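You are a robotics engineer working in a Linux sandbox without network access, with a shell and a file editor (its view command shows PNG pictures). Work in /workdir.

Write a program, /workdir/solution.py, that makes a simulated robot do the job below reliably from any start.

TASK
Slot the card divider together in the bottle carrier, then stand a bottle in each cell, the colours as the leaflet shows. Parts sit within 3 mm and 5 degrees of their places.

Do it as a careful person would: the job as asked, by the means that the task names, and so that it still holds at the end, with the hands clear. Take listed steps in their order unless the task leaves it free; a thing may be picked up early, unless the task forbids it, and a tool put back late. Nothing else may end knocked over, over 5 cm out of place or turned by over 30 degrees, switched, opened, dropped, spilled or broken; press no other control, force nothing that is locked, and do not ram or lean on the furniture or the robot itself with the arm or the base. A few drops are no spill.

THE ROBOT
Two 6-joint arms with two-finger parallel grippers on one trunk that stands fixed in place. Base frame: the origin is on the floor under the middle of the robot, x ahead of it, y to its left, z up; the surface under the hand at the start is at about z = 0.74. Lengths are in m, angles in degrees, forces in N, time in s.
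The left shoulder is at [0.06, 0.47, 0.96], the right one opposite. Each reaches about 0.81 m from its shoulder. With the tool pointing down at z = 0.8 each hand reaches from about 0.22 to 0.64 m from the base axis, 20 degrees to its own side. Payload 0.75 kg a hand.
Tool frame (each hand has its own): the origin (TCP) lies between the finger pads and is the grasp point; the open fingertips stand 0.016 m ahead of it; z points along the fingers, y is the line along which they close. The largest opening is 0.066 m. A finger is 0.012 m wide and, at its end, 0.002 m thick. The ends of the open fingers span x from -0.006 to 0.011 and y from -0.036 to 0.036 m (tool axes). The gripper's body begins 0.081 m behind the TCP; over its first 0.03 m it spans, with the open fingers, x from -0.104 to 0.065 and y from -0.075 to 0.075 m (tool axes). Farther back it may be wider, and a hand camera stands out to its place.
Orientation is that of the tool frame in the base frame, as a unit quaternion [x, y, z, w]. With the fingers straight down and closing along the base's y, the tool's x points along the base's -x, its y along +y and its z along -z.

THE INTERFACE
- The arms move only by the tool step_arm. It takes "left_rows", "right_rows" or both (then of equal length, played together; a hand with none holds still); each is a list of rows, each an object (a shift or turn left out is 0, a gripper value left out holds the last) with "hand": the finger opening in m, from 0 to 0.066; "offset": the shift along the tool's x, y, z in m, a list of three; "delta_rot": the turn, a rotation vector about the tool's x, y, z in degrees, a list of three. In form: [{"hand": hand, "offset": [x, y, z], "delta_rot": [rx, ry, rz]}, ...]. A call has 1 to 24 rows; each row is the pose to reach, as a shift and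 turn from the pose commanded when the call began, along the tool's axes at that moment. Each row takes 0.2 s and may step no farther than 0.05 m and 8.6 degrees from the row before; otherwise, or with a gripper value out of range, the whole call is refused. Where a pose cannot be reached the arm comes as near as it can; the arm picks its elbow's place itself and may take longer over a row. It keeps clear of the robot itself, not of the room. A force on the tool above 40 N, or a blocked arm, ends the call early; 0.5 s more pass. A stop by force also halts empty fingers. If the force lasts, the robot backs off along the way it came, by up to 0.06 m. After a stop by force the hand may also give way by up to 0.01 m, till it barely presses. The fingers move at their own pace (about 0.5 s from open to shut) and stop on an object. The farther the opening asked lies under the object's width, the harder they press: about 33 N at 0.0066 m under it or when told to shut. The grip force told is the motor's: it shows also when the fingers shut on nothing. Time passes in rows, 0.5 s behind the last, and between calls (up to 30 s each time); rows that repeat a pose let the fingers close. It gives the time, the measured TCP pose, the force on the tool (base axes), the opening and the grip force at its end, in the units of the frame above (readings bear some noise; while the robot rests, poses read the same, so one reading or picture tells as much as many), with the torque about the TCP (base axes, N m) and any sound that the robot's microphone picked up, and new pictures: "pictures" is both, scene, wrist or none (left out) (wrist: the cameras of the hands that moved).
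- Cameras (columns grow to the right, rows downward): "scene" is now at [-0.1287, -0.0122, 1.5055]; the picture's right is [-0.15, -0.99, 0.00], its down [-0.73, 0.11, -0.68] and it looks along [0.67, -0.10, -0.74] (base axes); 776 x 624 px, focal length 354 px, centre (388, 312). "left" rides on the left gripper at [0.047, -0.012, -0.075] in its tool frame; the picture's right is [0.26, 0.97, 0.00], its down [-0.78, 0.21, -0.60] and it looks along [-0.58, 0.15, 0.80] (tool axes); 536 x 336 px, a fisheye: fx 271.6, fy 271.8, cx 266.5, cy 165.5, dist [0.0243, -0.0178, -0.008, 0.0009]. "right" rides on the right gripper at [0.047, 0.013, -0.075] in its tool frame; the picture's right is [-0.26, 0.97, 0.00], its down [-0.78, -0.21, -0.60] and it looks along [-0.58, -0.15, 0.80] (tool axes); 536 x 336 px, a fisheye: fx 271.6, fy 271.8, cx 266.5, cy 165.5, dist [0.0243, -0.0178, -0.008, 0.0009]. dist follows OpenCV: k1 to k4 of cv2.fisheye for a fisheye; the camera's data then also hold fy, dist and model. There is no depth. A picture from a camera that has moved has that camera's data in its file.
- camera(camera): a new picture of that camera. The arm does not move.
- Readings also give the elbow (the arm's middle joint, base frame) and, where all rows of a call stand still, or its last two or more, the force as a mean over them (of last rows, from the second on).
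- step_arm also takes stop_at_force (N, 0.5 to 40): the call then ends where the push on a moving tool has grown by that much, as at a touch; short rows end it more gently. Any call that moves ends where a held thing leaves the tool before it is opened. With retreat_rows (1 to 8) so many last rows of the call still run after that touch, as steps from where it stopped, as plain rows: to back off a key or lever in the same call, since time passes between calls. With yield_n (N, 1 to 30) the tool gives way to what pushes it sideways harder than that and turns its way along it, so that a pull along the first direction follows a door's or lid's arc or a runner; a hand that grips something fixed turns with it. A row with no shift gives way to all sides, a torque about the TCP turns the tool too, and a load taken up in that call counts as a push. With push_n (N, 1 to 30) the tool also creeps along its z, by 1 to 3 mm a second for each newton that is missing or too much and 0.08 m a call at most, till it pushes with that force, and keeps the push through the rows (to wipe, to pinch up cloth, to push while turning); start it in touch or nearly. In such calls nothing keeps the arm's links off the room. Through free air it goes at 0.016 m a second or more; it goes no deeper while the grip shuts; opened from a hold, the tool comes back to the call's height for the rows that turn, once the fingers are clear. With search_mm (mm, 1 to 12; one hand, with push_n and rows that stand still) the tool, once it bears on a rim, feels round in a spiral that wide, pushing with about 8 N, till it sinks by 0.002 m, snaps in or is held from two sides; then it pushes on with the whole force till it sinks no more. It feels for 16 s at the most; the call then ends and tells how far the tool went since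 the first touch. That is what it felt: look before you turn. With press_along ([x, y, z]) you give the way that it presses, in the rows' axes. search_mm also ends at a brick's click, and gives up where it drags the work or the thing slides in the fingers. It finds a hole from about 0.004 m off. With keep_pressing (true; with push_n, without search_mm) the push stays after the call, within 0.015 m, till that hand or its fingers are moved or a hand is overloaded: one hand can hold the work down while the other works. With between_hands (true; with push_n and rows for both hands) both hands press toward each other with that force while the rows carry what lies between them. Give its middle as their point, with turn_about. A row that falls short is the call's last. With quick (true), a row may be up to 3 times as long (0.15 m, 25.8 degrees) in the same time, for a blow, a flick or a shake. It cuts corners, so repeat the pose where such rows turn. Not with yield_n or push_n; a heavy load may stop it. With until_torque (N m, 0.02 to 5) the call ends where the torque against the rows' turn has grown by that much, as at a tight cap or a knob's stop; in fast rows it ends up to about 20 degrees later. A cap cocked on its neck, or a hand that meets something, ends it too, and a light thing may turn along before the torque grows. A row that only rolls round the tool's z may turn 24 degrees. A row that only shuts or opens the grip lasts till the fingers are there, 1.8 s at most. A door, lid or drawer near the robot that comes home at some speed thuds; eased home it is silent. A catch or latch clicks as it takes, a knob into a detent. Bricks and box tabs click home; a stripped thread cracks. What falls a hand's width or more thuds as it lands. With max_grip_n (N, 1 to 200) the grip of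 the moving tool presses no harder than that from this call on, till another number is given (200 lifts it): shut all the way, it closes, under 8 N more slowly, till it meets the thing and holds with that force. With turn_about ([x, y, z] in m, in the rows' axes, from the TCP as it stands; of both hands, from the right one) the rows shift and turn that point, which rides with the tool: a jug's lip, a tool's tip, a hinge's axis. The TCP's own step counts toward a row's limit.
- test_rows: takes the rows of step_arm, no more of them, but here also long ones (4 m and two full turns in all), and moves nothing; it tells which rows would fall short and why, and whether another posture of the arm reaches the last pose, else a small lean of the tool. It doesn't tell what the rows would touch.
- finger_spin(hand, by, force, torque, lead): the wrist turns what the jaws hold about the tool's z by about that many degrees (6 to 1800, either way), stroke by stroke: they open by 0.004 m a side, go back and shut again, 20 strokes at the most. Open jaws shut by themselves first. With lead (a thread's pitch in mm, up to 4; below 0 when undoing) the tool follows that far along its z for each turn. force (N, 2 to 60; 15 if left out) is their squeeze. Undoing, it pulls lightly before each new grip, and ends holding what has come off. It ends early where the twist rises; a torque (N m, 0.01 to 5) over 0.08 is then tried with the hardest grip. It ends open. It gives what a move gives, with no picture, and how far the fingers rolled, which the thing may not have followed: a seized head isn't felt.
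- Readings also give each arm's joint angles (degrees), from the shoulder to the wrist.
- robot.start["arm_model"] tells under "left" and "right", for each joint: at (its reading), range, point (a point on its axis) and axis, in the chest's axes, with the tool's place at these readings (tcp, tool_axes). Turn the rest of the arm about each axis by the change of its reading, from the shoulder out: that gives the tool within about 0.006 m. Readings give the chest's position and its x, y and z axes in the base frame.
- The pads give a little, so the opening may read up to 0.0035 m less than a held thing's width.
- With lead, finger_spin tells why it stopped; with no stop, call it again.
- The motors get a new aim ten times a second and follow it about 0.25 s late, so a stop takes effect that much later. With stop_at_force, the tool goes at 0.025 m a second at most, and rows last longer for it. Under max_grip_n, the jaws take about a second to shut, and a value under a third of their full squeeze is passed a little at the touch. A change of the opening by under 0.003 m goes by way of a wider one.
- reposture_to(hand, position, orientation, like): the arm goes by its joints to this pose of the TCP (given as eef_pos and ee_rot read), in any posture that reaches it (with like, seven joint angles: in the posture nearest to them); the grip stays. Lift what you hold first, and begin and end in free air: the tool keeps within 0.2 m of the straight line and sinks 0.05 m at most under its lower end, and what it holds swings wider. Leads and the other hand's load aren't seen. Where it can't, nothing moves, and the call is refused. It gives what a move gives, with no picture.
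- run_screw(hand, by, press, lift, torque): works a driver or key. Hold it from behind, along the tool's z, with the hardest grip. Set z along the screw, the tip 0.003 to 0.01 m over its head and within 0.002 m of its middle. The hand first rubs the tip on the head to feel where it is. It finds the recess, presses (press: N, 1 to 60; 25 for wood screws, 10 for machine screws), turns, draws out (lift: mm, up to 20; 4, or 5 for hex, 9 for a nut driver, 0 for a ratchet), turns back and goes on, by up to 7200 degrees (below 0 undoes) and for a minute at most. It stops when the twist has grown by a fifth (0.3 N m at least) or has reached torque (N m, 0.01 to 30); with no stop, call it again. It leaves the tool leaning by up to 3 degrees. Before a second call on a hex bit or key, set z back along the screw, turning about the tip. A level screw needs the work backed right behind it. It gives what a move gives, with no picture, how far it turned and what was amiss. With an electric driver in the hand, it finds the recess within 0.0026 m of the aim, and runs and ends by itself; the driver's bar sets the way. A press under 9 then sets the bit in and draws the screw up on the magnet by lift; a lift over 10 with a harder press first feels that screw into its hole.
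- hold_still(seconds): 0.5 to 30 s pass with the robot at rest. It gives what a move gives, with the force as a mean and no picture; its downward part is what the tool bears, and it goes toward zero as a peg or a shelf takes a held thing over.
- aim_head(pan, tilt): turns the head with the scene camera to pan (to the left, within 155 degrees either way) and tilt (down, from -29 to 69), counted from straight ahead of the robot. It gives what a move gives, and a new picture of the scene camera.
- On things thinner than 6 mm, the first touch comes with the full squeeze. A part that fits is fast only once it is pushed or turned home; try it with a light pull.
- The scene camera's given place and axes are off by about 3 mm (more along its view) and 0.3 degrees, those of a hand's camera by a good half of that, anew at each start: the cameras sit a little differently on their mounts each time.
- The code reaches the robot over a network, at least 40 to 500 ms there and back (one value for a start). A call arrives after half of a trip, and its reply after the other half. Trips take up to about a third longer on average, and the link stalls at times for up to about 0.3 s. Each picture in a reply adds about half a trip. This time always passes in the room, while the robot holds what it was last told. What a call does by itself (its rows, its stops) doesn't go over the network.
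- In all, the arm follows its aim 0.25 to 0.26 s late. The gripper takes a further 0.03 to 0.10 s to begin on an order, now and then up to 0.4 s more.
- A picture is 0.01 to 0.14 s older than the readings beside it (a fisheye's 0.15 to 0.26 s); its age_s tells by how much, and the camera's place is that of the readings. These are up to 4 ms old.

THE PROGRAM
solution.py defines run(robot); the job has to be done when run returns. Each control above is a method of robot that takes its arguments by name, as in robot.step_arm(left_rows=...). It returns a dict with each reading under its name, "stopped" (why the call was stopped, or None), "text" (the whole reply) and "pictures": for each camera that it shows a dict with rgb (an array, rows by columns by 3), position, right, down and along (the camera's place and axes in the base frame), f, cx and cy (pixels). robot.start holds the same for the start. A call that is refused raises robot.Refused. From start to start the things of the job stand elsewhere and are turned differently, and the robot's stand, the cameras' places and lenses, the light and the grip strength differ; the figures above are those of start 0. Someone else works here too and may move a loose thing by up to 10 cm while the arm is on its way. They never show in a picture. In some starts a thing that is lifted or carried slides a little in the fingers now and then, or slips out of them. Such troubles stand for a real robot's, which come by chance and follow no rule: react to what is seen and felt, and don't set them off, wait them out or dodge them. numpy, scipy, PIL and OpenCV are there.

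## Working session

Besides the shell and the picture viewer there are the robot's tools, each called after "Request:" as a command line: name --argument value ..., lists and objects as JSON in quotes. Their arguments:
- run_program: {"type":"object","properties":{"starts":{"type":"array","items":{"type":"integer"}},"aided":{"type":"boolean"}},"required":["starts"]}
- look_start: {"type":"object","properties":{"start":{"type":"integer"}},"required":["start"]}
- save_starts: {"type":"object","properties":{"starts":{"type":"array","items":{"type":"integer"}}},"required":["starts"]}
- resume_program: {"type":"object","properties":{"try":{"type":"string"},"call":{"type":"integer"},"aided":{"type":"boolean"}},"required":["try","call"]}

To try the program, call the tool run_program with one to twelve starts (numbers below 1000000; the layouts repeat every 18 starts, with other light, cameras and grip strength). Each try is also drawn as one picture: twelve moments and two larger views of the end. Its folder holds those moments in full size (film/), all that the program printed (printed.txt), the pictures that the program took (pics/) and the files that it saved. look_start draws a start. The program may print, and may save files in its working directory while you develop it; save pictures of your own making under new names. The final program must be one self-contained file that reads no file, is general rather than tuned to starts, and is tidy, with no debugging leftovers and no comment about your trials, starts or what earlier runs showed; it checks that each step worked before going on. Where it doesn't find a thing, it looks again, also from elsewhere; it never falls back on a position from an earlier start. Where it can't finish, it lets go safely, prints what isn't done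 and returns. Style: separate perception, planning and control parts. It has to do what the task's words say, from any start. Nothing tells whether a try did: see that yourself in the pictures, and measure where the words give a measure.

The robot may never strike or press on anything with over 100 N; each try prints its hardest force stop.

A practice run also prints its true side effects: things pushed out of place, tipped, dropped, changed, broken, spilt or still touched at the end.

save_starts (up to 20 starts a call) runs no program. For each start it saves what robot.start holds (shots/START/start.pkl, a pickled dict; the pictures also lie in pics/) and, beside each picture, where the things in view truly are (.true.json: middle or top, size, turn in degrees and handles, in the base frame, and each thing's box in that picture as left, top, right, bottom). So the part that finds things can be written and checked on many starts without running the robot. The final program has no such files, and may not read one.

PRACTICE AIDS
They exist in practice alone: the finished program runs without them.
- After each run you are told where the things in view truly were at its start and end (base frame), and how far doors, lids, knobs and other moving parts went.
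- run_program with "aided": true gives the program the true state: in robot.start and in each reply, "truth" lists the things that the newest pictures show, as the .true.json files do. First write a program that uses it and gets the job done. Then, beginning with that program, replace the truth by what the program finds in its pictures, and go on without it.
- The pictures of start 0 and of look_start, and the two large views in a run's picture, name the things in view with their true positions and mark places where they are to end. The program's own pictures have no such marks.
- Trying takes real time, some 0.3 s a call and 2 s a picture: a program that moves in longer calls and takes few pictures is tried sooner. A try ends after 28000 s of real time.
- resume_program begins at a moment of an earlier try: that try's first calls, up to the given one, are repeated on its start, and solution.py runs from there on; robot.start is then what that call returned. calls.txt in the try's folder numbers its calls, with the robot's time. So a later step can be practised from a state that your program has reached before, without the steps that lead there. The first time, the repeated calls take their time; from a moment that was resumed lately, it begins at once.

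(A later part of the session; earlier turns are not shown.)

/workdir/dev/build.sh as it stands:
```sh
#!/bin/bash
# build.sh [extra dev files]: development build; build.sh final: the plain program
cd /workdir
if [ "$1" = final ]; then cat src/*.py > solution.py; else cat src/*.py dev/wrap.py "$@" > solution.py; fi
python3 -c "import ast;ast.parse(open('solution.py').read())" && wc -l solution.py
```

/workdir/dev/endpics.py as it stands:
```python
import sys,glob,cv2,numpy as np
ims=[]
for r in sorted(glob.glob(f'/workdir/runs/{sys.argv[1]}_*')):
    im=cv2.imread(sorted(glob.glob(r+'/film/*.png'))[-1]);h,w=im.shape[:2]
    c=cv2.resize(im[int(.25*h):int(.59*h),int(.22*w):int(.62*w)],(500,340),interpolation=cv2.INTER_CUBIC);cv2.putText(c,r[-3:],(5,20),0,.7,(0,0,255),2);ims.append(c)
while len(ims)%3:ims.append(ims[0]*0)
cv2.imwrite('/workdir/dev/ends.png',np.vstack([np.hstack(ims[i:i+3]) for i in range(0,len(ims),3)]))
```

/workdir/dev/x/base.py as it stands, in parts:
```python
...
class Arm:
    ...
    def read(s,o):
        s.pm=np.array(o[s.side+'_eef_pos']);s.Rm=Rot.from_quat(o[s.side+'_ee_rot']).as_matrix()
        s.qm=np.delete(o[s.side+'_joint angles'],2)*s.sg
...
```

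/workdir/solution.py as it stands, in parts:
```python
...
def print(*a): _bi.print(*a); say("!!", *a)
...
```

Request:
resume_program --try "037_start353" --call 164 --aided true

```text
start 353: the program ran to its end; ended at 632 s after 130 calls; force stops 0; side effects: none; picture: runs/040_start353/film.png
truly, at the start (base frame, m): long divider strip middle [0.59, 0.23, 0.781], turned -90.0 degrees; short divider strip middle [0.45, 0.15, 0.781], turned 0.0 degrees; short divider strip middle [0.45, 0.22, 0.781], turned 0.0 degrees; short divider strip middle [0.45, 0.29, 0.781], turned 0.0 degrees; miniature bottle middle [0.625, -0.108, 0.809], turned 23.0 degrees; miniature bottle middle [0.538, -0.373, 0.809], turned 23.0 degrees; miniature bottle middle [0.292, -0.325, 0.809], turned 51.0 degrees; miniature bottle middle [0.402, -0.296, 0.809], turned -82.0 degrees; miniature bottle middle [0.628, -0.335, 0.809], turned -32.0 degrees; miniature bottle middle [0.476, -0.507, 0.809], turned 175.0 degrees; miniature bottle middle [0.294, -0.13, 0.809], turned -30.0 degrees; miniature bottle middle [0.28, -0.023, 0.809], turned -99.0 degrees; bottle carrier middle [0.465, -0.05, 0.769], turned -90.0 degrees
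truly, at the end (base frame, m): long divider strip middle [0.59, 0.23, 0.781], turned -90.0 degrees; short divider strip middle [0.45, 0.15, 0.781], turned 0.0 degrees; short divider strip middle [0.45, 0.22, 0.781], turned 0.0 degrees; short divider strip middle [0.45, 0.29, 0.781], turned 0.0 degrees; miniature bottle middle [0.625, -0.108, 0.809], turned 23.0 degrees; miniature bottle middle [0.538, -0.373, 0.809], turned 23.0 degrees; miniature bottle middle [0.303, 0.063, 0.809], turned -48.0 degrees; miniature bottle middle [0.49, -0.074, 0.815], turned -92.0 degrees; miniature bottle middle [0.49, -0.025, 0.815], turned 76.0 degrees; miniature bottle middle [0.476, -0.507, 0.809], turned 175.0 degrees; miniature bottle middle [0.294, -0.13, 0.809], turned -30.0 degrees; miniature bottle middle [0.28, -0.023, 0.809], turned -99.0 degrees; bottle carrier middle [0.465, -0.05, 0.769], turned -90.0 degrees; leaflet middle [0.79, -0.107, 0.873], turned -86.0 degrees
FOUR DROPS OK
```

```bash
cd /workdir; dev/build.sh final; awk 'length>120' solution.py; python3 - <<'E'
import ast,re,collections
s=open('solution.py').read();t=ast.parse(s)
names=[n.name for n in ast.walk(t) if isinstance(n,(ast.FunctionDef,ast.ClassDef))]+[x.id for n in t.body if isinstance(n,ast.Assign) for tt in n.targets for x in ast.walk(tt) if isinstance(x,ast.Name)]
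c=collections.Counter(re.findall(r'\w+',s));print('unused',[n for n in names if c[n]<2])
import builtins,symtable
g=set(names)|set(dir(builtins))|{a.asname or a.name for n in t.body if isinstance(n,(ast.Import,ast.ImportFrom)) for a in n.names}
def walk(tb):
    for y in tb.get_symbols():
        if y.is_global() and y.is_referenced() and y.get_name() not in g: print('undefined',y.get_name(),tb.get_name())
    for ch in tb.get_children():walk(ch)
walk(symtable.symtable(s,'s','exec'))
print(re.findall(r'.*(?:open\(|pickle|truth|_D\.).*',s))
E
cp solution.py /tmp/final_041.py; rm -rf /tmp/src_041; cp -r src /tmp/src_041; OMP_NUM_THREADS=1 timeout 100 python3 dev/dry.py 4 & OMP_NUM_THREADS=1 timeout 100 python3 dev/dry.py 9; wait
```

```text
2411 solution.py
unused []
undefined corners top
undefined radius top
undefined height top
undefined tilt top
undefined roll top
undefined self top
[]
Done: the divider and all bottles are in place.
9 sim 703 pics 144 calls 372 cpu 67
Done: the divider and all bottles are in place.
4 sim 679 pics 144 calls 366 cpu 71
```

Request:
run_program --starts '[516,517,518,519,520,521,522,523,524,525,526,527]' --aided false

```text
start 516: the program ran to its end; ended at 975 s after 553 calls; force stops 0; side effects: none; picture: runs/041_start516/film.png
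truly, at the start (base frame, m): long divider strip middle [0.59, 0.18, 0.781], turned -90.0 degrees; short divider strip middle [0.45, 0.1, 0.781], turned 0.0 degrees; short divider strip middle [0.45, 0.17, 0.781], turned 0.0 degrees; short divider strip middle [0.45, 0.24, 0.781], turned 0.0 degrees; miniature bottle middle [0.318, -0.138, 0.809], turned 109.0 degrees; miniature bottle middle [0.469, -0.487, 0.809], turned 38.0 degrees; miniature bottle middle [0.332, -0.494, 0.809], turned -61.0 degrees; miniature bottle middle [0.421, -0.262, 0.809], turned 146.0 degrees; miniature bottle middle [0.453, -0.374, 0.809], turned -11.0 degrees; miniature bottle middle [0.596, -0.232, 0.809], turned -65.0 degrees; miniature bottle middle [0.601, -0.402, 0.809], turned -141.0 degrees; miniature bottle middle [0.607, -0.038, 0.809], turned -108.0 degrees; bottle carrier middle [0.465, -0.1, 0.769], turned -90.0 degrees
truly, at the end (base frame, m): long divider strip middle [0.465, -0.098, 0.787], turned -89.0 degrees; short divider strip middle [0.465, -0.099, 0.787], turned -180.0 degrees; short divider strip middle [0.466, -0.149, 0.787], turned -180.0 degrees; short divider strip middle [0.465, -0.049, 0.787], turned 0.0 degrees; miniature bottle middle [0.44, -0.023, 0.815], turned 119.0 degrees; miniature bottle middle [0.491, -0.173, 0.815], turned 64.0 degrees; miniature bottle middle [0.492, -0.123, 0.815], turned -32.0 degrees; miniature bottle middle [0.442, -0.074, 0.815], turned 176.0 degrees; miniature bottle middle [0.442, -0.125, 0.815], turned 36.0 degrees; miniature bottle middle [0.49, -0.075, 0.815], turned -45.0 degrees; miniature bottle middle [0.441, -0.174, 0.815], turned -112.0 degrees; miniature bottle middle [0.491, -0.024, 0.815], turned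 -78.0 degrees
Done: the divider and all bottles are in place.

start 517: the program ran to its end; ended at 955 s after 567 calls; force stops 0; side effects: none; picture: runs/041_start517/film.png
truly, at the start (base frame, m): long divider strip middle [0.64, 0.38, 0.781], turned -90.0 degrees; short divider strip middle [0.5, 0.3, 0.781], turned 0.0 degrees; short divider strip middle [0.5, 0.37, 0.781], turned 0.0 degrees; short divider strip middle [0.5, 0.44, 0.781], turned 0.0 degrees; miniature bottle middle [0.415, 0.101, 0.809], turned 143.0 degrees; miniature bottle middle [0.753, -0.214, 0.809], turned 56.0 degrees; miniature bottle middle [0.467, -0.29, 0.809], turned 3.0 degrees; miniature bottle middle [0.613, -0.043, 0.809], turned 114.0 degrees; miniature bottle middle [0.534, -0.143, 0.809], turned 64.0 degrees; miniature bottle middle [0.464, -0.377, 0.809], turned 108.0 degrees; miniature bottle middle [0.7, -0.385, 0.809], turned 142.0 degrees; miniature bottle middle [0.292, -0.185, 0.809], turned 18.0 degrees; bottle carrier middle [0.515, 0.1, 0.769], turned -90.0 degrees
truly, at the end (base frame, m): long divider strip middle [0.516, 0.1, 0.787], turned -90.0 degrees; short divider strip middle [0.516, 0.1, 0.787], turned 0.0 degrees; short divider strip middle [0.516, 0.05, 0.787], turned 0.0 degrees; short divider strip middle [0.516, 0.149, 0.787], turned 180.0 degrees; miniature bottle middle [0.49, 0.175, 0.815], turned 164.0 degrees; miniature bottle middle [0.54, 0.025, 0.815], turned 96.0 degrees; miniature bottle middle [0.54, 0.074, 0.815], turned 83.0 degrees; miniature bottle middle [0.491, 0.126, 0.815], turned 115.0 degrees; miniature bottle middle [0.54, 0.124, 0.815], turned 81.0 degrees; miniature bottle middle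 [0.491, 0.076, 0.815], turned -151.0 degrees; miniature bottle middle [0.491, 0.025, 0.815], turned -168.0 degrees; miniature bottle middle [0.541, 0.173, 0.815], turned 27.0 degrees
Done: the divider and all bottles are in place.

start 518: the program ran to its end; ended at 1003 s after 585 calls; force stops 0; side effects: none; picture: runs/041_start518/film.png
truly, at the start (base frame, m): long divider strip middle [0.59, 0.38, 0.781], turned -90.0 degrees; short divider strip middle [0.45, 0.3, 0.781], turned 0.0 degrees; short divider strip middle [0.45, 0.37, 0.781], turned 0.0 degrees; short divider strip middle [0.45, 0.44, 0.781], turned 0.0 degrees; miniature bottle middle [0.337, -0.144, 0.809], turned -52.0 degrees; miniature bottle middle [0.451, -0.34, 0.809], turned 89.0 degrees; miniature bottle middle [0.306, 0.089, 0.809], turned 36.0 degrees; miniature bottle middle [0.519, -0.109, 0.809], turned -94.0 degrees; miniature bottle middle [0.597, 0.024, 0.809], turned -89.0 degrees; miniature bottle middle [0.246, -0.223, 0.809], turned 91.0 degrees; miniature bottle middle [0.684, -0.221, 0.809], turned 92.0 degrees; miniature bottle middle [0.583, -0.219, 0.809], turned -16.0 degrees; bottle carrier middle [0.465, 0.1, 0.769], turned -90.0 degrees; leaflet middle [0.756, 0.202, 0.873], turned -92.0 degrees
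truly, at the end (base frame, m): long divider strip middle [0.467, 0.099, 0.787], turned -90.0 degrees; short divider strip middle [0.467, 0.098, 0.787], turned 0.0 degrees; short divider strip middle [0.468, 0.048, 0.787], turned 180.0 degrees; short divider strip middle [0.467, 0.148, 0.787], turned -180.0 degrees; miniature bottle middle [0.441, 0.172, 0.815], turned -43.0 degrees; miniature bottle middle [0.491, 0.023, 0.815], turned 80.0 degrees; miniature bottle middle [0.442, 0.123, 0.815], turned 42.0 degrees; miniature bottle middle [0.493, 0.073, 0.815], turned -114.0 degrees; miniature bottle middle [0.491, 0.122, 0.815], turned -51.0 degrees; miniature bottle middle [0.442, 0.073, 0.815], turned 142.0 degrees; miniature bottle middle [0.442, 0.024, 0.815], turned 123.0 degrees; miniature bottle middle [0.491, 0.173, 0.815], turned 44.0 degrees
Trouble: the left arm stopped: stopped in row 9 (left hand): the held thing left the tool; the commanded pose is now the measured one.
Done: the divider and all bottles are in place.

start 519: the program ran to its end; ended at 1249 s after 694 calls; force stops 0; side effects: none; picture: runs/041_start519/film.png
truly, at the start (base frame, m): long divider strip middle [0.69, 0.28, 0.781], turned -90.0 degrees; short divider strip middle [0.55, 0.2, 0.781], turned 0.0 degrees; short divider strip middle [0.55, 0.27, 0.781], turned 0.0 degrees; short divider strip middle [0.55, 0.34, 0.781], turned 0.0 degrees; miniature bottle middle [0.624, -0.464, 0.809], turned 99.0 degrees; miniature bottle middle [0.635, -0.232, 0.809], turned -171.0 degrees; miniature bottle middle [0.354, -0.246, 0.809], turned -6.0 degrees; miniature bottle middle [0.363, -0.348, 0.809], turned 115.0 degrees; miniature bottle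 middle [0.699, -0.052, 0.809], turned -17.0 degrees; miniature bottle middle [0.534, -0.223, 0.809], turned 54.0 degrees; miniature bottle middle [0.362, -0.114, 0.809], turned 116.0 degrees; miniature bottle middle [0.735, 0.127, 0.809], turned 161.0 degrees; bottle carrier middle [0.565, 0.0, 0.769], turned -90.0 degrees
truly, at the end (base frame, m): long divider strip middle [0.566, 0.001, 0.787], turned -90.0 degrees; short divider strip middle [0.565, 0.0, 0.787], turned 0.0 degrees; short divider strip middle [0.565, -0.049, 0.787], turned 180.0 degrees; short divider strip middle [0.566, 0.05, 0.787], turned 0.0 degrees; miniature bottle middle [0.591, -0.074, 0.815], turned 109.0 degrees; miniature bottle middle [0.539, 0.076, 0.815], turned -73.0 degrees; miniature bottle middle [0.54, 0.026, 0.815], turned 47.0 degrees; miniature bottle middle [0.591, -0.023, 0.815], turned 84.0 degrees; miniature bottle middle [0.589, 0.024, 0.815], turned 3.0 degrees; miniature bottle middle [0.541, -0.026, 0.815], turned 43.0 degrees; miniature bottle middle [0.592, 0.075, 0.815], turned -144.0 degrees; miniature bottle middle [0.54, -0.073, 0.815], turned 31.0 degrees
Trouble: the left arm stopped: stopped in row 11 (left hand): the held thing left the tool; the commanded pose is now the measured one.
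Trouble: the right arm stopped: stopped in row 9 (right hand): the held thing left the tool; the commanded pose is now the measured one.
Trouble: the left arm stopped: stopped in row 9 (left hand): the held thing left the tool; the commanded pose is now the measured one.
Done: the divider and all bottles are in place.

start 520: the program ran to its end; ended at 843 s after 537 calls; force stops 0; side effects: none; picture: runs/041_start520/film.png
truly, at the start (base frame, m): long divider strip middle [0.59, 0.28, 0.781], turned -90.0 degrees; short divider strip middle [0.45, 0.2, 0.781], turned 0.0 degrees; short divider strip middle [0.45, 0.27, 0.781], turned 0.0 degrees; short divider strip middle [0.45, 0.34, 0.781], turned 0.0 degrees; miniature bottle middle [0.577, 0.08, 0.809], turned 77.0 degrees; miniature bottle middle [0.545, -0.503, 0.809], turned -25.0 degrees; miniature bottle middle [0.452, -0.551, 0.809], turned -74.0 degrees; miniature bottle middle [0.642, -0.195, 0.809], turned 69.0 degrees; miniature bottle middle [0.56, -0.253, 0.809], turned -34.0 degrees; miniature bottle middle [0.383, -0.254, 0.809], turned 126.0 degrees; miniature bottle middle [0.237, -0.274, 0.809], turned -14.0 degrees; miniature bottle middle [0.624, -0.065, 0.809], turned 20.0 degrees; bottle carrier middle [0.465, 0.0, 0.769], turned -90.0 degrees
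truly, at the end (base frame, m): long divider strip middle [0.466, -0.001, 0.787], turned -90.0 degrees; short divider strip middle [0.465, -0.001, 0.787], turned 0.0 degrees; short divider strip middle [0.465, -0.051, 0.787], turned 0.0 degrees; short divider strip middle [0.465, 0.048, 0.787], turned -180.0 degrees; miniature bottle middle [0.44, 0.072, 0.815], turned 56.0 degrees; miniature bottle middle [0.489, -0.076, 0.815], turned 5.0 degrees; miniature bottle middle [0.489, -0.026, 0.815], turned -44.0 degrees; miniature bottle middle [0.441, 0.024, 0.815], turned 99.0 degrees; miniature bottle middle [0.489, 0.025, 0.815], turned 26.0 degrees; miniature bottle middle [0.44, -0.026, 0.815], turned 176.0 degrees; miniature bottle middle [0.441, -0.076, 0.815], turned 5.0 degrees; miniature bottle middle [0.49, 0.072, 0.815], turned 41.0 degrees
Done: the divider and all bottles are in place.

start 521: the program ran to its end; ended at 1011 s after 540 calls; force stops 0; side effects: none; picture: runs/041_start521/film.png
truly, at the start (base frame, m): long divider strip middle [0.64, 0.28, 0.781], turned -90.0 degrees; short divider strip middle [0.5, 0.2, 0.781], turned 0.0 degrees; short divider strip middle [0.5, 0.27, 0.781], turned 0.0 degrees; short divider strip middle [0.5, 0.34, 0.781], turned 0.0 degrees; miniature bottle middle [0.649, -0.026, 0.809], turned -48.0 degrees; miniature bottle middle [0.624, -0.476, 0.809], turned -143.0 degrees; miniature bottle middle [0.357, -0.009, 0.809], turned 47.0 degrees; miniature bottle middle [0.496, -0.294, 0.809], turned 13.0 degrees; miniature bottle middle [0.598, -0.314, 0.809], turned 173.0 degrees; miniature bottle middle [0.546, -0.199, 0.809], turned 113.0 degrees; miniature bottle middle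 [0.341, -0.31, 0.809], turned 108.0 degrees; miniature bottle middle [0.647, 0.052, 0.809], turned -17.0 degrees; bottle carrier middle [0.515, 0.0, 0.769], turned -90.0 degrees
truly, at the end (base frame, m): long divider strip middle [0.517, 0.0, 0.787], turned -90.0 degrees; short divider strip middle [0.516, 0.0, 0.787], turned 0.0 degrees; short divider strip middle [0.516, -0.051, 0.787], turned 0.0 degrees; short divider strip middle [0.516, 0.049, 0.787], turned -180.0 degrees; miniature bottle middle [0.49, 0.074, 0.815], turned 43.0 degrees; miniature bottle middle [0.542, -0.076, 0.815], turned -122.0 degrees; miniature bottle middle [0.491, 0.024, 0.815], turned 48.0 degrees; miniature bottle middle [0.54, -0.025, 0.815], turned -5.0 degrees; miniature bottle middle [0.492, -0.026, 0.815], turned -136.0 degrees; miniature bottle middle [0.54, 0.025, 0.815], turned 83.0 degrees; miniature bottle middle [0.492, -0.074, 0.815], turned 78.0 degrees; miniature bottle middle [0.542, 0.074, 0.815], turned -47.0 degrees
Done: the divider and all bottles are in place.

start 522: the program ran to its end; ended at 1028 s after 553 calls; force stops 0; side effects: none; picture: runs/041_start522/film.png
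truly, at the start (base frame, m): long divider strip middle [0.59, 0.28, 0.781], turned -90.0 degrees; short divider strip middle [0.45, 0.2, 0.781], turned 0.0 degrees; short divider strip middle [0.45, 0.27, 0.781], turned 0.0 degrees; short divider strip middle [0.45, 0.34, 0.781], turned 0.0 degrees; miniature bottle middle [0.623, -0.017, 0.809], turned 0.0 degrees; miniature bottle middle [0.443, -0.308, 0.809], turned -84.0 degrees; miniature bottle middle [0.475, -0.397, 0.809], turned -82.0 degrees; miniature bottle middle [0.536, -0.238, 0.809], turned -70.0 degrees; miniature bottle middle [0.635, -0.168, 0.809], turned 117.0 degrees; miniature bottle middle [0.262, -0.214, 0.809], turned 23.0 degrees; miniature bottle middle [0.356, -0.423, 0.809], turned -129.0 degrees; miniature bottle middle [0.293, -0.337, 0.809], turned 124.0 degrees; bottle carrier middle [0.465, 0.0, 0.769], turned -90.0 degrees
truly, at the end (base frame, m): long divider strip middle [0.466, -0.002, 0.787], turned -90.0 degrees; short divider strip middle [0.465, -0.002, 0.787], turned 0.0 degrees; short divider strip middle [0.465, -0.052, 0.787], turned -1.0 degrees; short divider strip middle [0.465, 0.047, 0.787], turned 0.0 degrees; miniature bottle middle [0.44, 0.072, 0.815], turned -20.0 degrees; miniature bottle middle [0.49, -0.077, 0.815], turned -82.0 degrees; miniature bottle middle [0.49, -0.027, 0.815], turned -82.0 degrees; miniature bottle middle [0.44, 0.023, 0.815], turned -19.0 degrees; miniature bottle middle [0.489, 0.024, 0.815], turned 138.0 degrees; miniature bottle middle [0.439, -0.026, 0.815], turned 61.0 degrees; miniature bottle middle [0.441, -0.078, 0.815], turned -124.0 degrees; miniature bottle middle [0.492, 0.074, 0.815], turned 163.0 degrees
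Done: the divider and all bottles are in place.

start 523: the program ran to its end; ended at 942 s after 529 calls; force stops 0; side effects: none; picture: runs/041_start523/film.png
truly, at the start (base frame, m): long divider strip middle [0.59, 0.28, 0.781], turned -90.0 degrees; short divider strip middle [0.45, 0.2, 0.781], turned 0.0 degrees; short divider strip middle [0.45, 0.27, 0.781], turned 0.0 degrees; short divider strip middle [0.45, 0.34, 0.781], turned 0.0 degrees; miniature bottle middle [0.588, -0.142, 0.809], turned -107.0 degrees; miniature bottle middle [0.33, -0.125, 0.809], turned -29.0 degrees; miniature bottle middle [0.419, -0.222, 0.809], turned 77.0 degrees; miniature bottle middle [0.596, -0.074, 0.809], turned -4.0 degrees; miniature bottle middle [0.384, -0.506, 0.809], turned -108.0 degrees; miniature bottle middle [0.4, -0.383, 0.809], turned 31.0 degrees; miniature bottle middle [0.54, -0.284, 0.809], turned 173.0 degrees; miniature bottle middle [0.498, -0.191, 0.809], turned 0.0 degrees; bottle carrier middle [0.465, 0.0, 0.769], turned -90.0 degrees
truly, at the end (base frame, m): long divider strip middle [0.466, 0.0, 0.787], turned -90.0 degrees; short divider strip middle [0.466, 0.0, 0.787], turned -1.0 degrees; short divider strip middle [0.465, -0.05, 0.787], turned 0.0 degrees; short divider strip middle [0.466, 0.05, 0.787], turned 180.0 degrees; miniature bottle middle [0.49, -0.077, 0.815], turned -87.0 degrees; miniature bottle middle [0.44, 0.074, 0.815], turned -31.0 degrees; miniature bottle middle [0.491, -0.025, 0.815], turned 57.0 degrees; miniature bottle middle [0.442, 0.026, 0.815], turned -4.0 degrees; miniature bottle middle [0.441, -0.026, 0.815], turned -8.0 degrees; miniature bottle middle [0.491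, 0.024, 0.815], turned 110.0 degrees; miniature bottle middle [0.441, -0.075, 0.815], turned -137.0 degrees; miniature bottle middle [0.491, 0.074, 0.815], turned 69.0 degrees
Done: the divider and all bottles are in place.

start 524: the program ran to its end; ended at 1030 s after 569 calls; force stops 0; side effects: none; picture: runs/041_start524/film.png
truly, at the start (base frame, m): long divider strip middle [0.64, 0.23, 0.781], turned -90.0 degrees; short divider strip middle [0.5, 0.15, 0.781], turned 0.0 degrees; short divider strip middle [0.5, 0.22, 0.781], turned 0.0 degrees; short divider strip middle [0.5, 0.29, 0.781], turned 0.0 degrees; miniature bottle middle [0.307, -0.08, 0.809], turned -123.0 degrees; miniature bottle middle [0.31, -0.488, 0.809], turned 117.0 degrees; miniature bottle middle [0.445, -0.258, 0.809], turned 84.0 degrees; miniature bottle middle [0.255, -0.311, 0.809], turned 91.0 degrees; miniature bottle middle [0.383, -0.018, 0.809], turned 80.0 degrees; miniature bottle middle [0.566, -0.45, 0.809], turned 98.0 degrees; miniature bottle middle [0.521, -0.55, 0.809], turned 82.0 degrees; miniature bottle middle [0.655, 0.011, 0.809], turned 137.0 degrees; bottle carrier middle [0.515, -0.05, 0.769], turned -90.0 degrees
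truly, at the end (base frame, m): long divider strip middle [0.517, -0.05, 0.787], turned -89.0 degrees; short divider strip middle [0.517, -0.051, 0.787], turned -179.0 degrees; short divider strip middle [0.518, -0.101, 0.787], turned -179.0 degrees; short divider strip middle [0.516, -0.001, 0.787], turned 1.0 degrees; miniature bottle middle [0.49, 0.022, 0.815], turned -94.0 degrees; miniature bottle middle [0.543, -0.125, 0.815], turned 138.0 degrees; miniature bottle middle [0.491, -0.026, 0.815], turned 125.0 degrees; miniature bottle middle [0.541, -0.075, 0.815], turned 61.0 degrees; miniature bottle middle [0.541, -0.026, 0.815], turned 41.0 degrees; miniature bottle middle [0.492, -0.076, 0.815], turned 157.0 degrees; miniature bottle middle [0.493, -0.126, 0.815], turned 101.0 degrees; miniature bottle middle [0.54, 0.023, 0.815], turned 107.0 degrees
Done: the divider and all bottles are in place.

start 525: the program ran to its end; ended at 844 s after 507 calls; force stops 0; side effects: none; picture: runs/041_start525/film.png
truly, at the start (base frame, m): long divider strip middle [0.59, 0.28, 0.781], turned -90.0 degrees; short divider strip middle [0.45, 0.2, 0.781], turned 0.0 degrees; short divider strip middle [0.45, 0.27, 0.781], turned 0.0 degrees; short divider strip middle [0.45, 0.34, 0.781], turned 0.0 degrees; miniature bottle middle [0.281, 0.02, 0.809], turned 177.0 degrees; miniature bottle middle [0.455, -0.331, 0.809], turned -168.0 degrees; miniature bottle middle [0.49, -0.503, 0.809], turned 80.0 degrees; miniature bottle middle [0.56, -0.439, 0.809], turned -155.0 degrees; miniature bottle middle [0.283, -0.373, 0.809], turned 108.0 degrees; miniature bottle middle [0.546, -0.342, 0.809], turned 28.0 degrees; miniature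 bottle middle [0.582, -0.206, 0.809], turned -82.0 degrees; miniature bottle middle [0.359, -0.199, 0.809], turned -75.0 degrees; bottle carrier middle [0.465, 0.0, 0.769], turned -90.0 degrees
truly, at the end (base frame, m): long divider strip middle [0.465, 0.001, 0.787], turned -90.0 degrees; short divider strip middle [0.465, 0.0, 0.787], turned 0.0 degrees; short divider strip middle [0.465, -0.05, 0.787], turned 0.0 degrees; short divider strip middle [0.465, 0.05, 0.787], turned 180.0 degrees; miniature bottle middle [0.441, 0.076, 0.815], turned 167.0 degrees; miniature bottle middle [0.489, -0.074, 0.815], turned -168.0 degrees; miniature bottle middle [0.491, -0.025, 0.815], turned 100.0 degrees; miniature bottle middle [0.44, 0.026, 0.815], turned -84.0 degrees; miniature bottle middle [0.44, -0.026, 0.815], turned 168.0 degrees; miniature bottle middle [0.491, 0.025, 0.815], turned 46.0 degrees; miniature bottle middle [0.44, -0.074, 0.815], turned -41.0 degrees; miniature bottle middle [0.489, 0.075, 0.815], turned -85.0 degrees
Done: the divider and all bottles are in place.

start 526: the program ran to its end; ended at 874 s after 525 calls; force stops 0; side effects: none; picture: runs/041_start526/film.png
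truly, at the start (base frame, m): long divider strip middle [0.59, 0.28, 0.781], turned -90.0 degrees; short divider strip middle [0.45, 0.2, 0.781], turned 0.0 degrees; short divider strip middle [0.45, 0.27, 0.781], turned 0.0 degrees; short divider strip middle [0.45, 0.34, 0.781], turned 0.0 degrees; miniature bottle middle [0.299, -0.018, 0.809], turned -102.0 degrees; miniature bottle middle [0.313, -0.328, 0.809], turned 128.0 degrees; miniature bottle middle [0.435, -0.36, 0.809], turned 16.0 degrees; miniature bottle middle [0.426, -0.251, 0.809], turned 110.0 degrees; miniature bottle middle [0.212, -0.419, 0.809], turned -114.0 degrees; miniature bottle middle [0.512, -0.224, 0.809], turned 56.0 degrees; miniature bottle middle [0.591, -0.222, 0.809], turned 41.0 degrees; miniature bottle middle [0.601, -0.087, 0.809], turned -92.0 degrees; bottle carrier middle [0.465, 0.0, 0.769], turned -90.0 degrees
truly, at the end (base frame, m): long divider strip middle [0.467, 0.0, 0.787], turned -90.0 degrees; short divider strip middle [0.467, -0.001, 0.787], turned 0.0 degrees; short divider strip middle [0.466, -0.05, 0.787], turned -1.0 degrees; short divider strip middle [0.468, 0.049, 0.787], turned 0.0 degrees; miniature bottle middle [0.443, 0.074, 0.815], turned -147.0 degrees; miniature bottle middle [0.492, -0.076, 0.815], turned 115.0 degrees; miniature bottle middle [0.492, -0.024, 0.815], turned 6.0 degrees; miniature bottle middle [0.443, 0.026, 0.815], turned 170.0 degrees; miniature bottle middle [0.442, -0.025, 0.815], turned 40.0 degrees; miniature bottle middle [0.492, 0.023, 0.815], turned 35.0 degrees; miniature bottle middle [0.442, -0.077, 0.815], turned 67.0 degrees; miniature bottle middle [0.493, 0.074, 0.815], turned -22.0 degrees
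Done: the divider and all bottles are in place.

start 527: the program ran to its end; ended at 1063 s after 566 calls; force stops 0; side effects: none; picture: runs/041_start527/film.png
truly, at the start (base frame, m): long divider strip middle [0.69, 0.33, 0.781], turned -90.0 degrees; short divider strip middle [0.55, 0.25, 0.781], turned 0.0 degrees; short divider strip middle [0.55, 0.32, 0.781], turned 0.0 degrees; short divider strip middle [0.55, 0.39, 0.781], turned 0.0 degrees; miniature bottle middle [0.42, -0.082, 0.809], turned 140.0 degrees; miniature bottle middle [0.716, -0.059, 0.809], turned -24.0 degrees; miniature bottle middle [0.618, -0.307, 0.809], turned 81.0 degrees; miniature bottle middle [0.471, -0.24, 0.809], turned -164.0 degrees; miniature bottle middle [0.526, -0.149, 0.809], turned -125.0 degrees; miniature bottle middle [0.392, -0.191, 0.809], turned 89.0 degrees; miniature bottle middle [0.481, -0.422, 0.809], turned 13.0 degrees; miniature bottle middle [0.794, -0.309, 0.809], turned -161.0 degrees; bottle carrier middle [0.565, 0.05, 0.769], turned -90.0 degrees
truly, at the end (base frame, m): long divider strip middle [0.566, 0.05, 0.787], turned -90.0 degrees; short divider strip middle [0.566, 0.05, 0.787], turned 0.0 degrees; short divider strip middle [0.566, 0.001, 0.787], turned 0.0 degrees; short divider strip middle [0.566, 0.1, 0.787], turned 0.0 degrees; miniature bottle middle [0.591, -0.024, 0.815], turned 179.0 degrees; miniature bottle middle [0.54, 0.124, 0.815], turned 75.0 degrees; miniature bottle middle [0.591, 0.027, 0.815], turned 72.0 degrees; miniature bottle middle [0.542, 0.076, 0.815], turned -144.0 degrees; miniature bottle middle [0.591, 0.076, 0.815], turned -115.0 degrees; miniature bottle middle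 [0.541, 0.025, 0.815], turned 149.0 degrees; miniature bottle middle [0.592, 0.124, 0.815], turned 123.0 degrees; miniature bottle middle [0.541, -0.025, 0.815], turned -151.0 degrees
Done: the divider and all bottles are in place.
```

```bash
cd /workdir && cmp solution.py /tmp/final_041.py && echo same && cat /tmp/e33.txt | head -3 && cat dev/ends.py && python3 dev/endpics.py 041
```

```text
same
413: 0.2 516 0 516 0 516 -50 516 50 490 74 540 -74 491 25 540 -25 492 -25 542 26 490 -76 540 74
414: 0 465 -1 465 -2 465 -51 465 49 439 73 489 -76 490 -27 439 24 490 24 441 -27 441 -77 491 73
415: 0 466 -1 466 -1 467 -52 466 48 491 -77 440 73 491 -27 442 24 442 -27 491 23 441 -76 491 73
"""ends.py FILE: lines 'start: x y of long, 3 shorts, 8 bottles (mm)'; misfits against the frame that the strips give"""
import sys,numpy as np
from scipy.optimize import least_squares
np.set_printoptions(precision=1,suppress=True,linewidth=200)
for l in open(sys.argv[1]):
    n,r=l.split(':');v=np.array(r.split(),float);yaw=v[0];P=v[1:].reshape(-1,2)
    def local(c):
        a=np.radians(c[2]);return (P-c[:2])@np.array([[np.cos(a),-np.sin(a)],[np.sin(a),np.cos(a)]])
    def res(c):
        p=local(c)[:4];return np.r_[(p-np.round(p/50)*50).ravel(),(c[2]-yaw)*1.5]
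    c=least_squares(res,[*P[0],0]).x;p=local(c)
    s=np.linalg.norm(p[:4]-np.round(p[:4]/50)*50,axis=1);k=np.floor(p[4:]/50);b=np.linalg.norm(p[4:]-(k+.5)*50,axis=1)
    print(n,'frame',c,'strips max %.1f'%s.max(),'cells',len({tuple(x) for x in k}),'bottles',b,'max %.1f'%b.max())
```

```bash
cd /workdir && cat > /tmp/raw41.txt <<'E'
516: -89; 465 -98, 465 -99, 466 -149, 465 -49; 440 -23, 491 -173, 492 -123, 442 -74, 442 -125, 490 -75, 441 -174, 491 -24
517: -90; 516 100, 516 100, 516 50, 516 149; 490 175, 540 25, 540 74, 491 126, 540 124, 491 76, 491 25, 541 173
518: -90; 467 99, 467 98, 468 48, 467 148; 441 172, 491 23, 442 123, 493 73, 491 122, 442 73, 442 24, 491 173
519: -90; 566 1, 565 0, 565 -49, 566 50; 591 -74, 539 76, 540 26, 591 -23, 589 24, 541 -26, 592 75, 540 -73
520: -90; 466 -1, 465 -1, 465 -51, 465 48; 440 72, 489 -76, 489 -26, 441 24, 489 25, 440 -26, 441 -76, 490 72
521: -90; 517 0, 516 0, 516 -51, 516 49; 490 74, 542 -76, 491 24, 540 -25, 492 -26, 540 25, 492 -74, 542 74
522: -90; 466 -2, 465 -2, 465 -52, 465 47; 440 72, 490 -77, 490 -27, 440 23, 489 24, 439 -26, 441 -78, 492 74
523: -90; 466 0, 466 0, 465 -50, 466 50; 490 -77, 440 74, 491 -25, 442 26, 441 -26, 491 24, 441 -75, 491 74
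524: -89; 517 -50, 517 -51, 518 -101, 516 -1; 490 22, 543 -125, 491 -26, 541 -75, 541 -26, 492 -76, 493 -126, 540 23
525: -90; 465 1, 465 0, 465 -50, 465 50; 441 76, 489 -74, 491 -25, 440 26, 440 -26, 491 25, 440 -74, 489 75
526: -90; 467 0, 467 -1, 466 -50, 468 49; 443 74, 492 -76, 492 -24, 443 26, 442 -25, 492 23, 442 -77, 493 74
527: -90; 566 50, 566 50, 566 1, 566 100; 591 -24, 540 124, 591 27, 542 76, 591 76, 541 25, 592 124, 541 -25
E
python3 - <<'E' > /tmp/e41.txt
for l in open('/tmp/raw41.txt'):
    n,r=l.split(':');v=r.replace(';',' ').replace(',',' ').split()
    print(n+':',float(v[0])+90,*v[1:])
E
python3 dev/ends.py /tmp/e41.txt; grep -n -i -E "open\(|imwrite|pickle|truth|debug|np\.save|np\.load" solution.py | head
```

```text
516 frame [465.3 -98.7   0.8] strips max 0.8 cells 8 bottles [1.4 0.5 1.4 2.1 1.6 1.6 0.4 1.9] max 2.1
517 frame [516.   99.8   0. ] strips max 0.8 cells 8 bottles [1.  1.  1.2 1.2 1.2 1.2 0.2 1.8] max 1.8
518 frame [467.3  98.2   0.2] strips max 0.8 cells 8 bottles [1.5 1.6 0.2 0.7 1.8 0.4 1.  1. ] max 1.8
519 frame [565.5   0.5  -0.2] strips max 0.7 cells 8 bottles [1.  1.8 0.7 1.7 2.1 1.7 1.3 1.4] max 2.1
520 frame [465.3  -1.2  -0. ] strips max 0.8 cells 8 bottles [1.8 1.3 1.3 0.8 1.8 0.4 0.8 1.8] max 1.8
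521 frame [516.3  -0.5  -0. ] strips max 0.9 cells 8 bottles [1.3 0.9 0.6 1.3 0.9 1.3 1.7 0.9] max 1.7
522 frame [465.3  -2.2  -0. ] strips max 0.8 cells 8 bottles [0.8 0.4 0.4 0.4 1.8 1.8 1.1 2.2] max 2.2
523 frame [465.7  -0.   -0.2] strips max 0.5 cells 8 bottles [2.  1.5 0.4 1.5 1.2 0.9 0.6 0.9] max 2.0
524 frame [517.  -50.8   1.1] strips max 0.8 cells 8 bottles [1.9 0.5 0.6 1.5 0.9 0.5 0.4 1.8] max 1.9
525 frame [465.    0.2   0. ] strips max 0.8 cells 8 bottles [1.2 1.2 1.  0.8 1.2 1.  0.8 1. ] max 1.2
526 frame [467.   -0.5  -0.5] strips max 0.8 cells 8 bottles [0.8 0.7 1.7 1.5 0.4 1.3 1.8 0.5] max 1.8
527 frame [566.   50.2   0. ] strips max 0.8 cells 8 bottles [0.8 1.6 1.8 1.2 0.8 0.2 1.6 0.2] max 1.8
```

View /workdir/dev/ends.png

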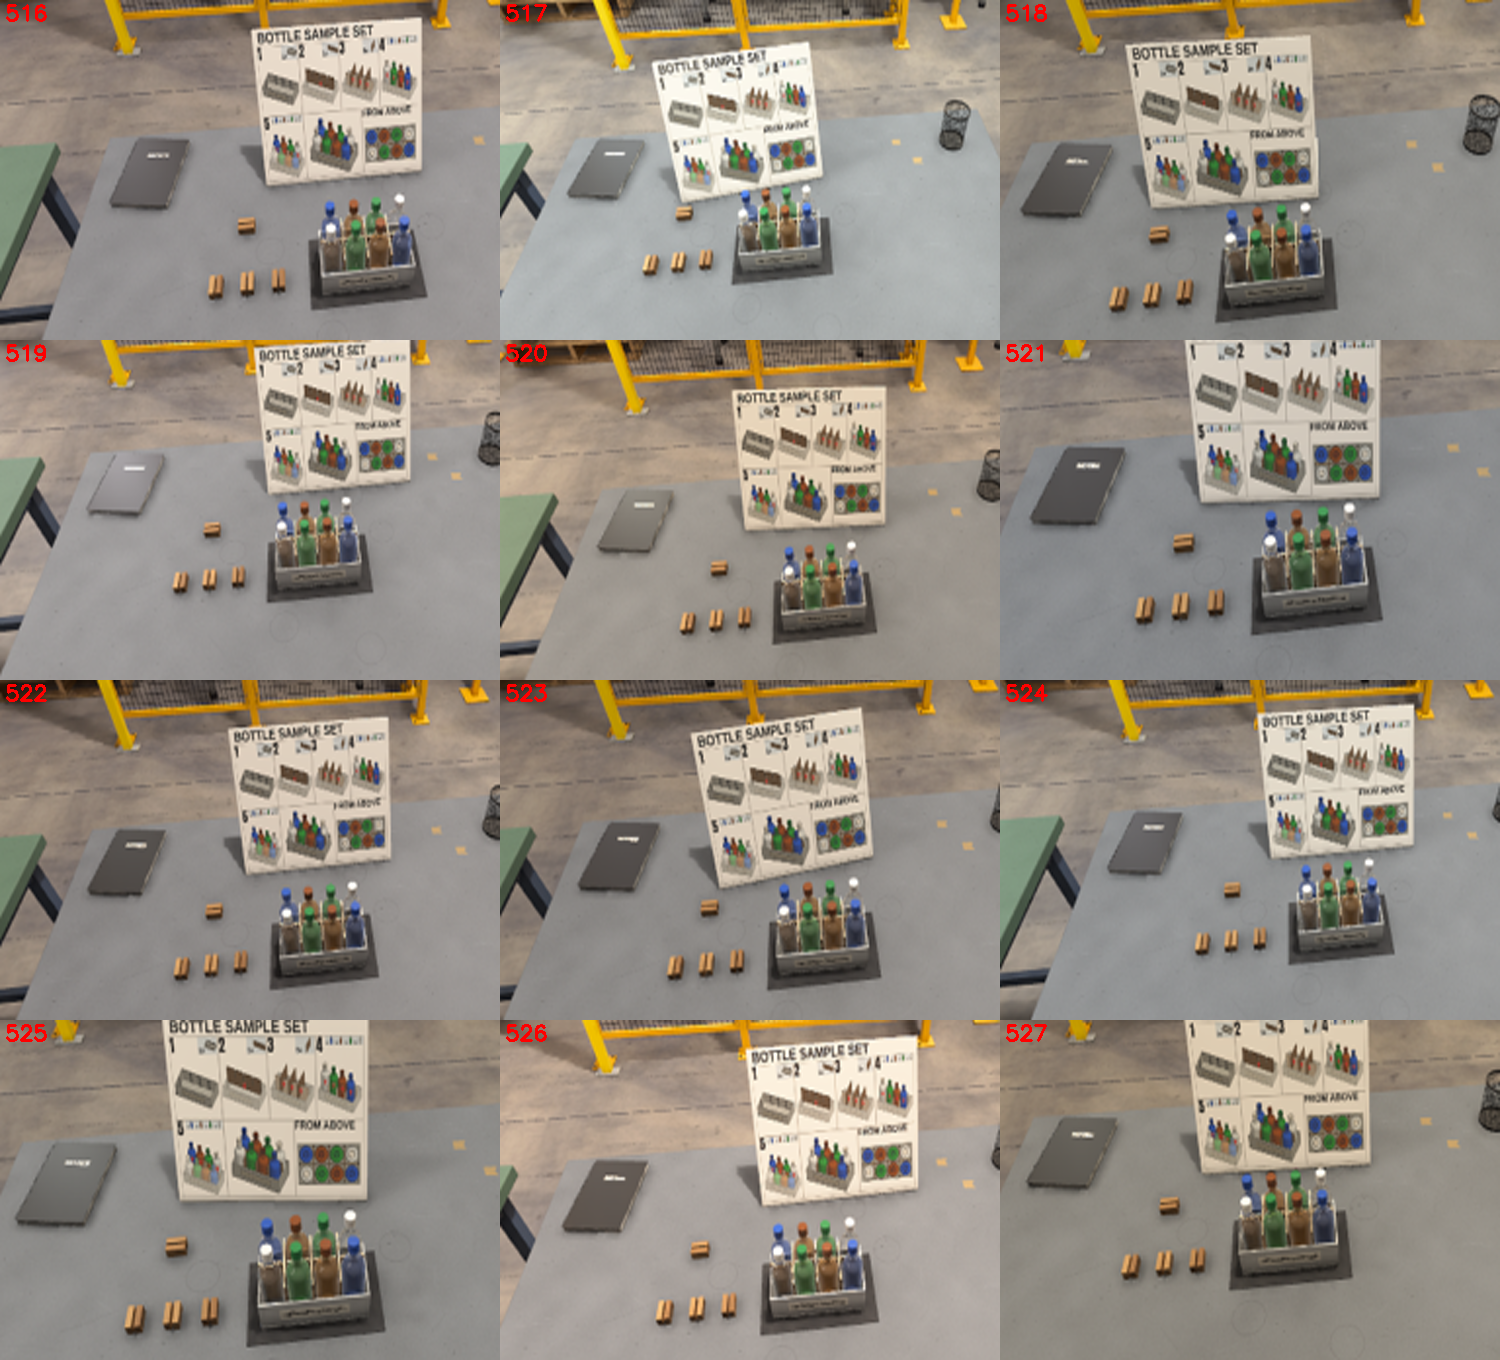

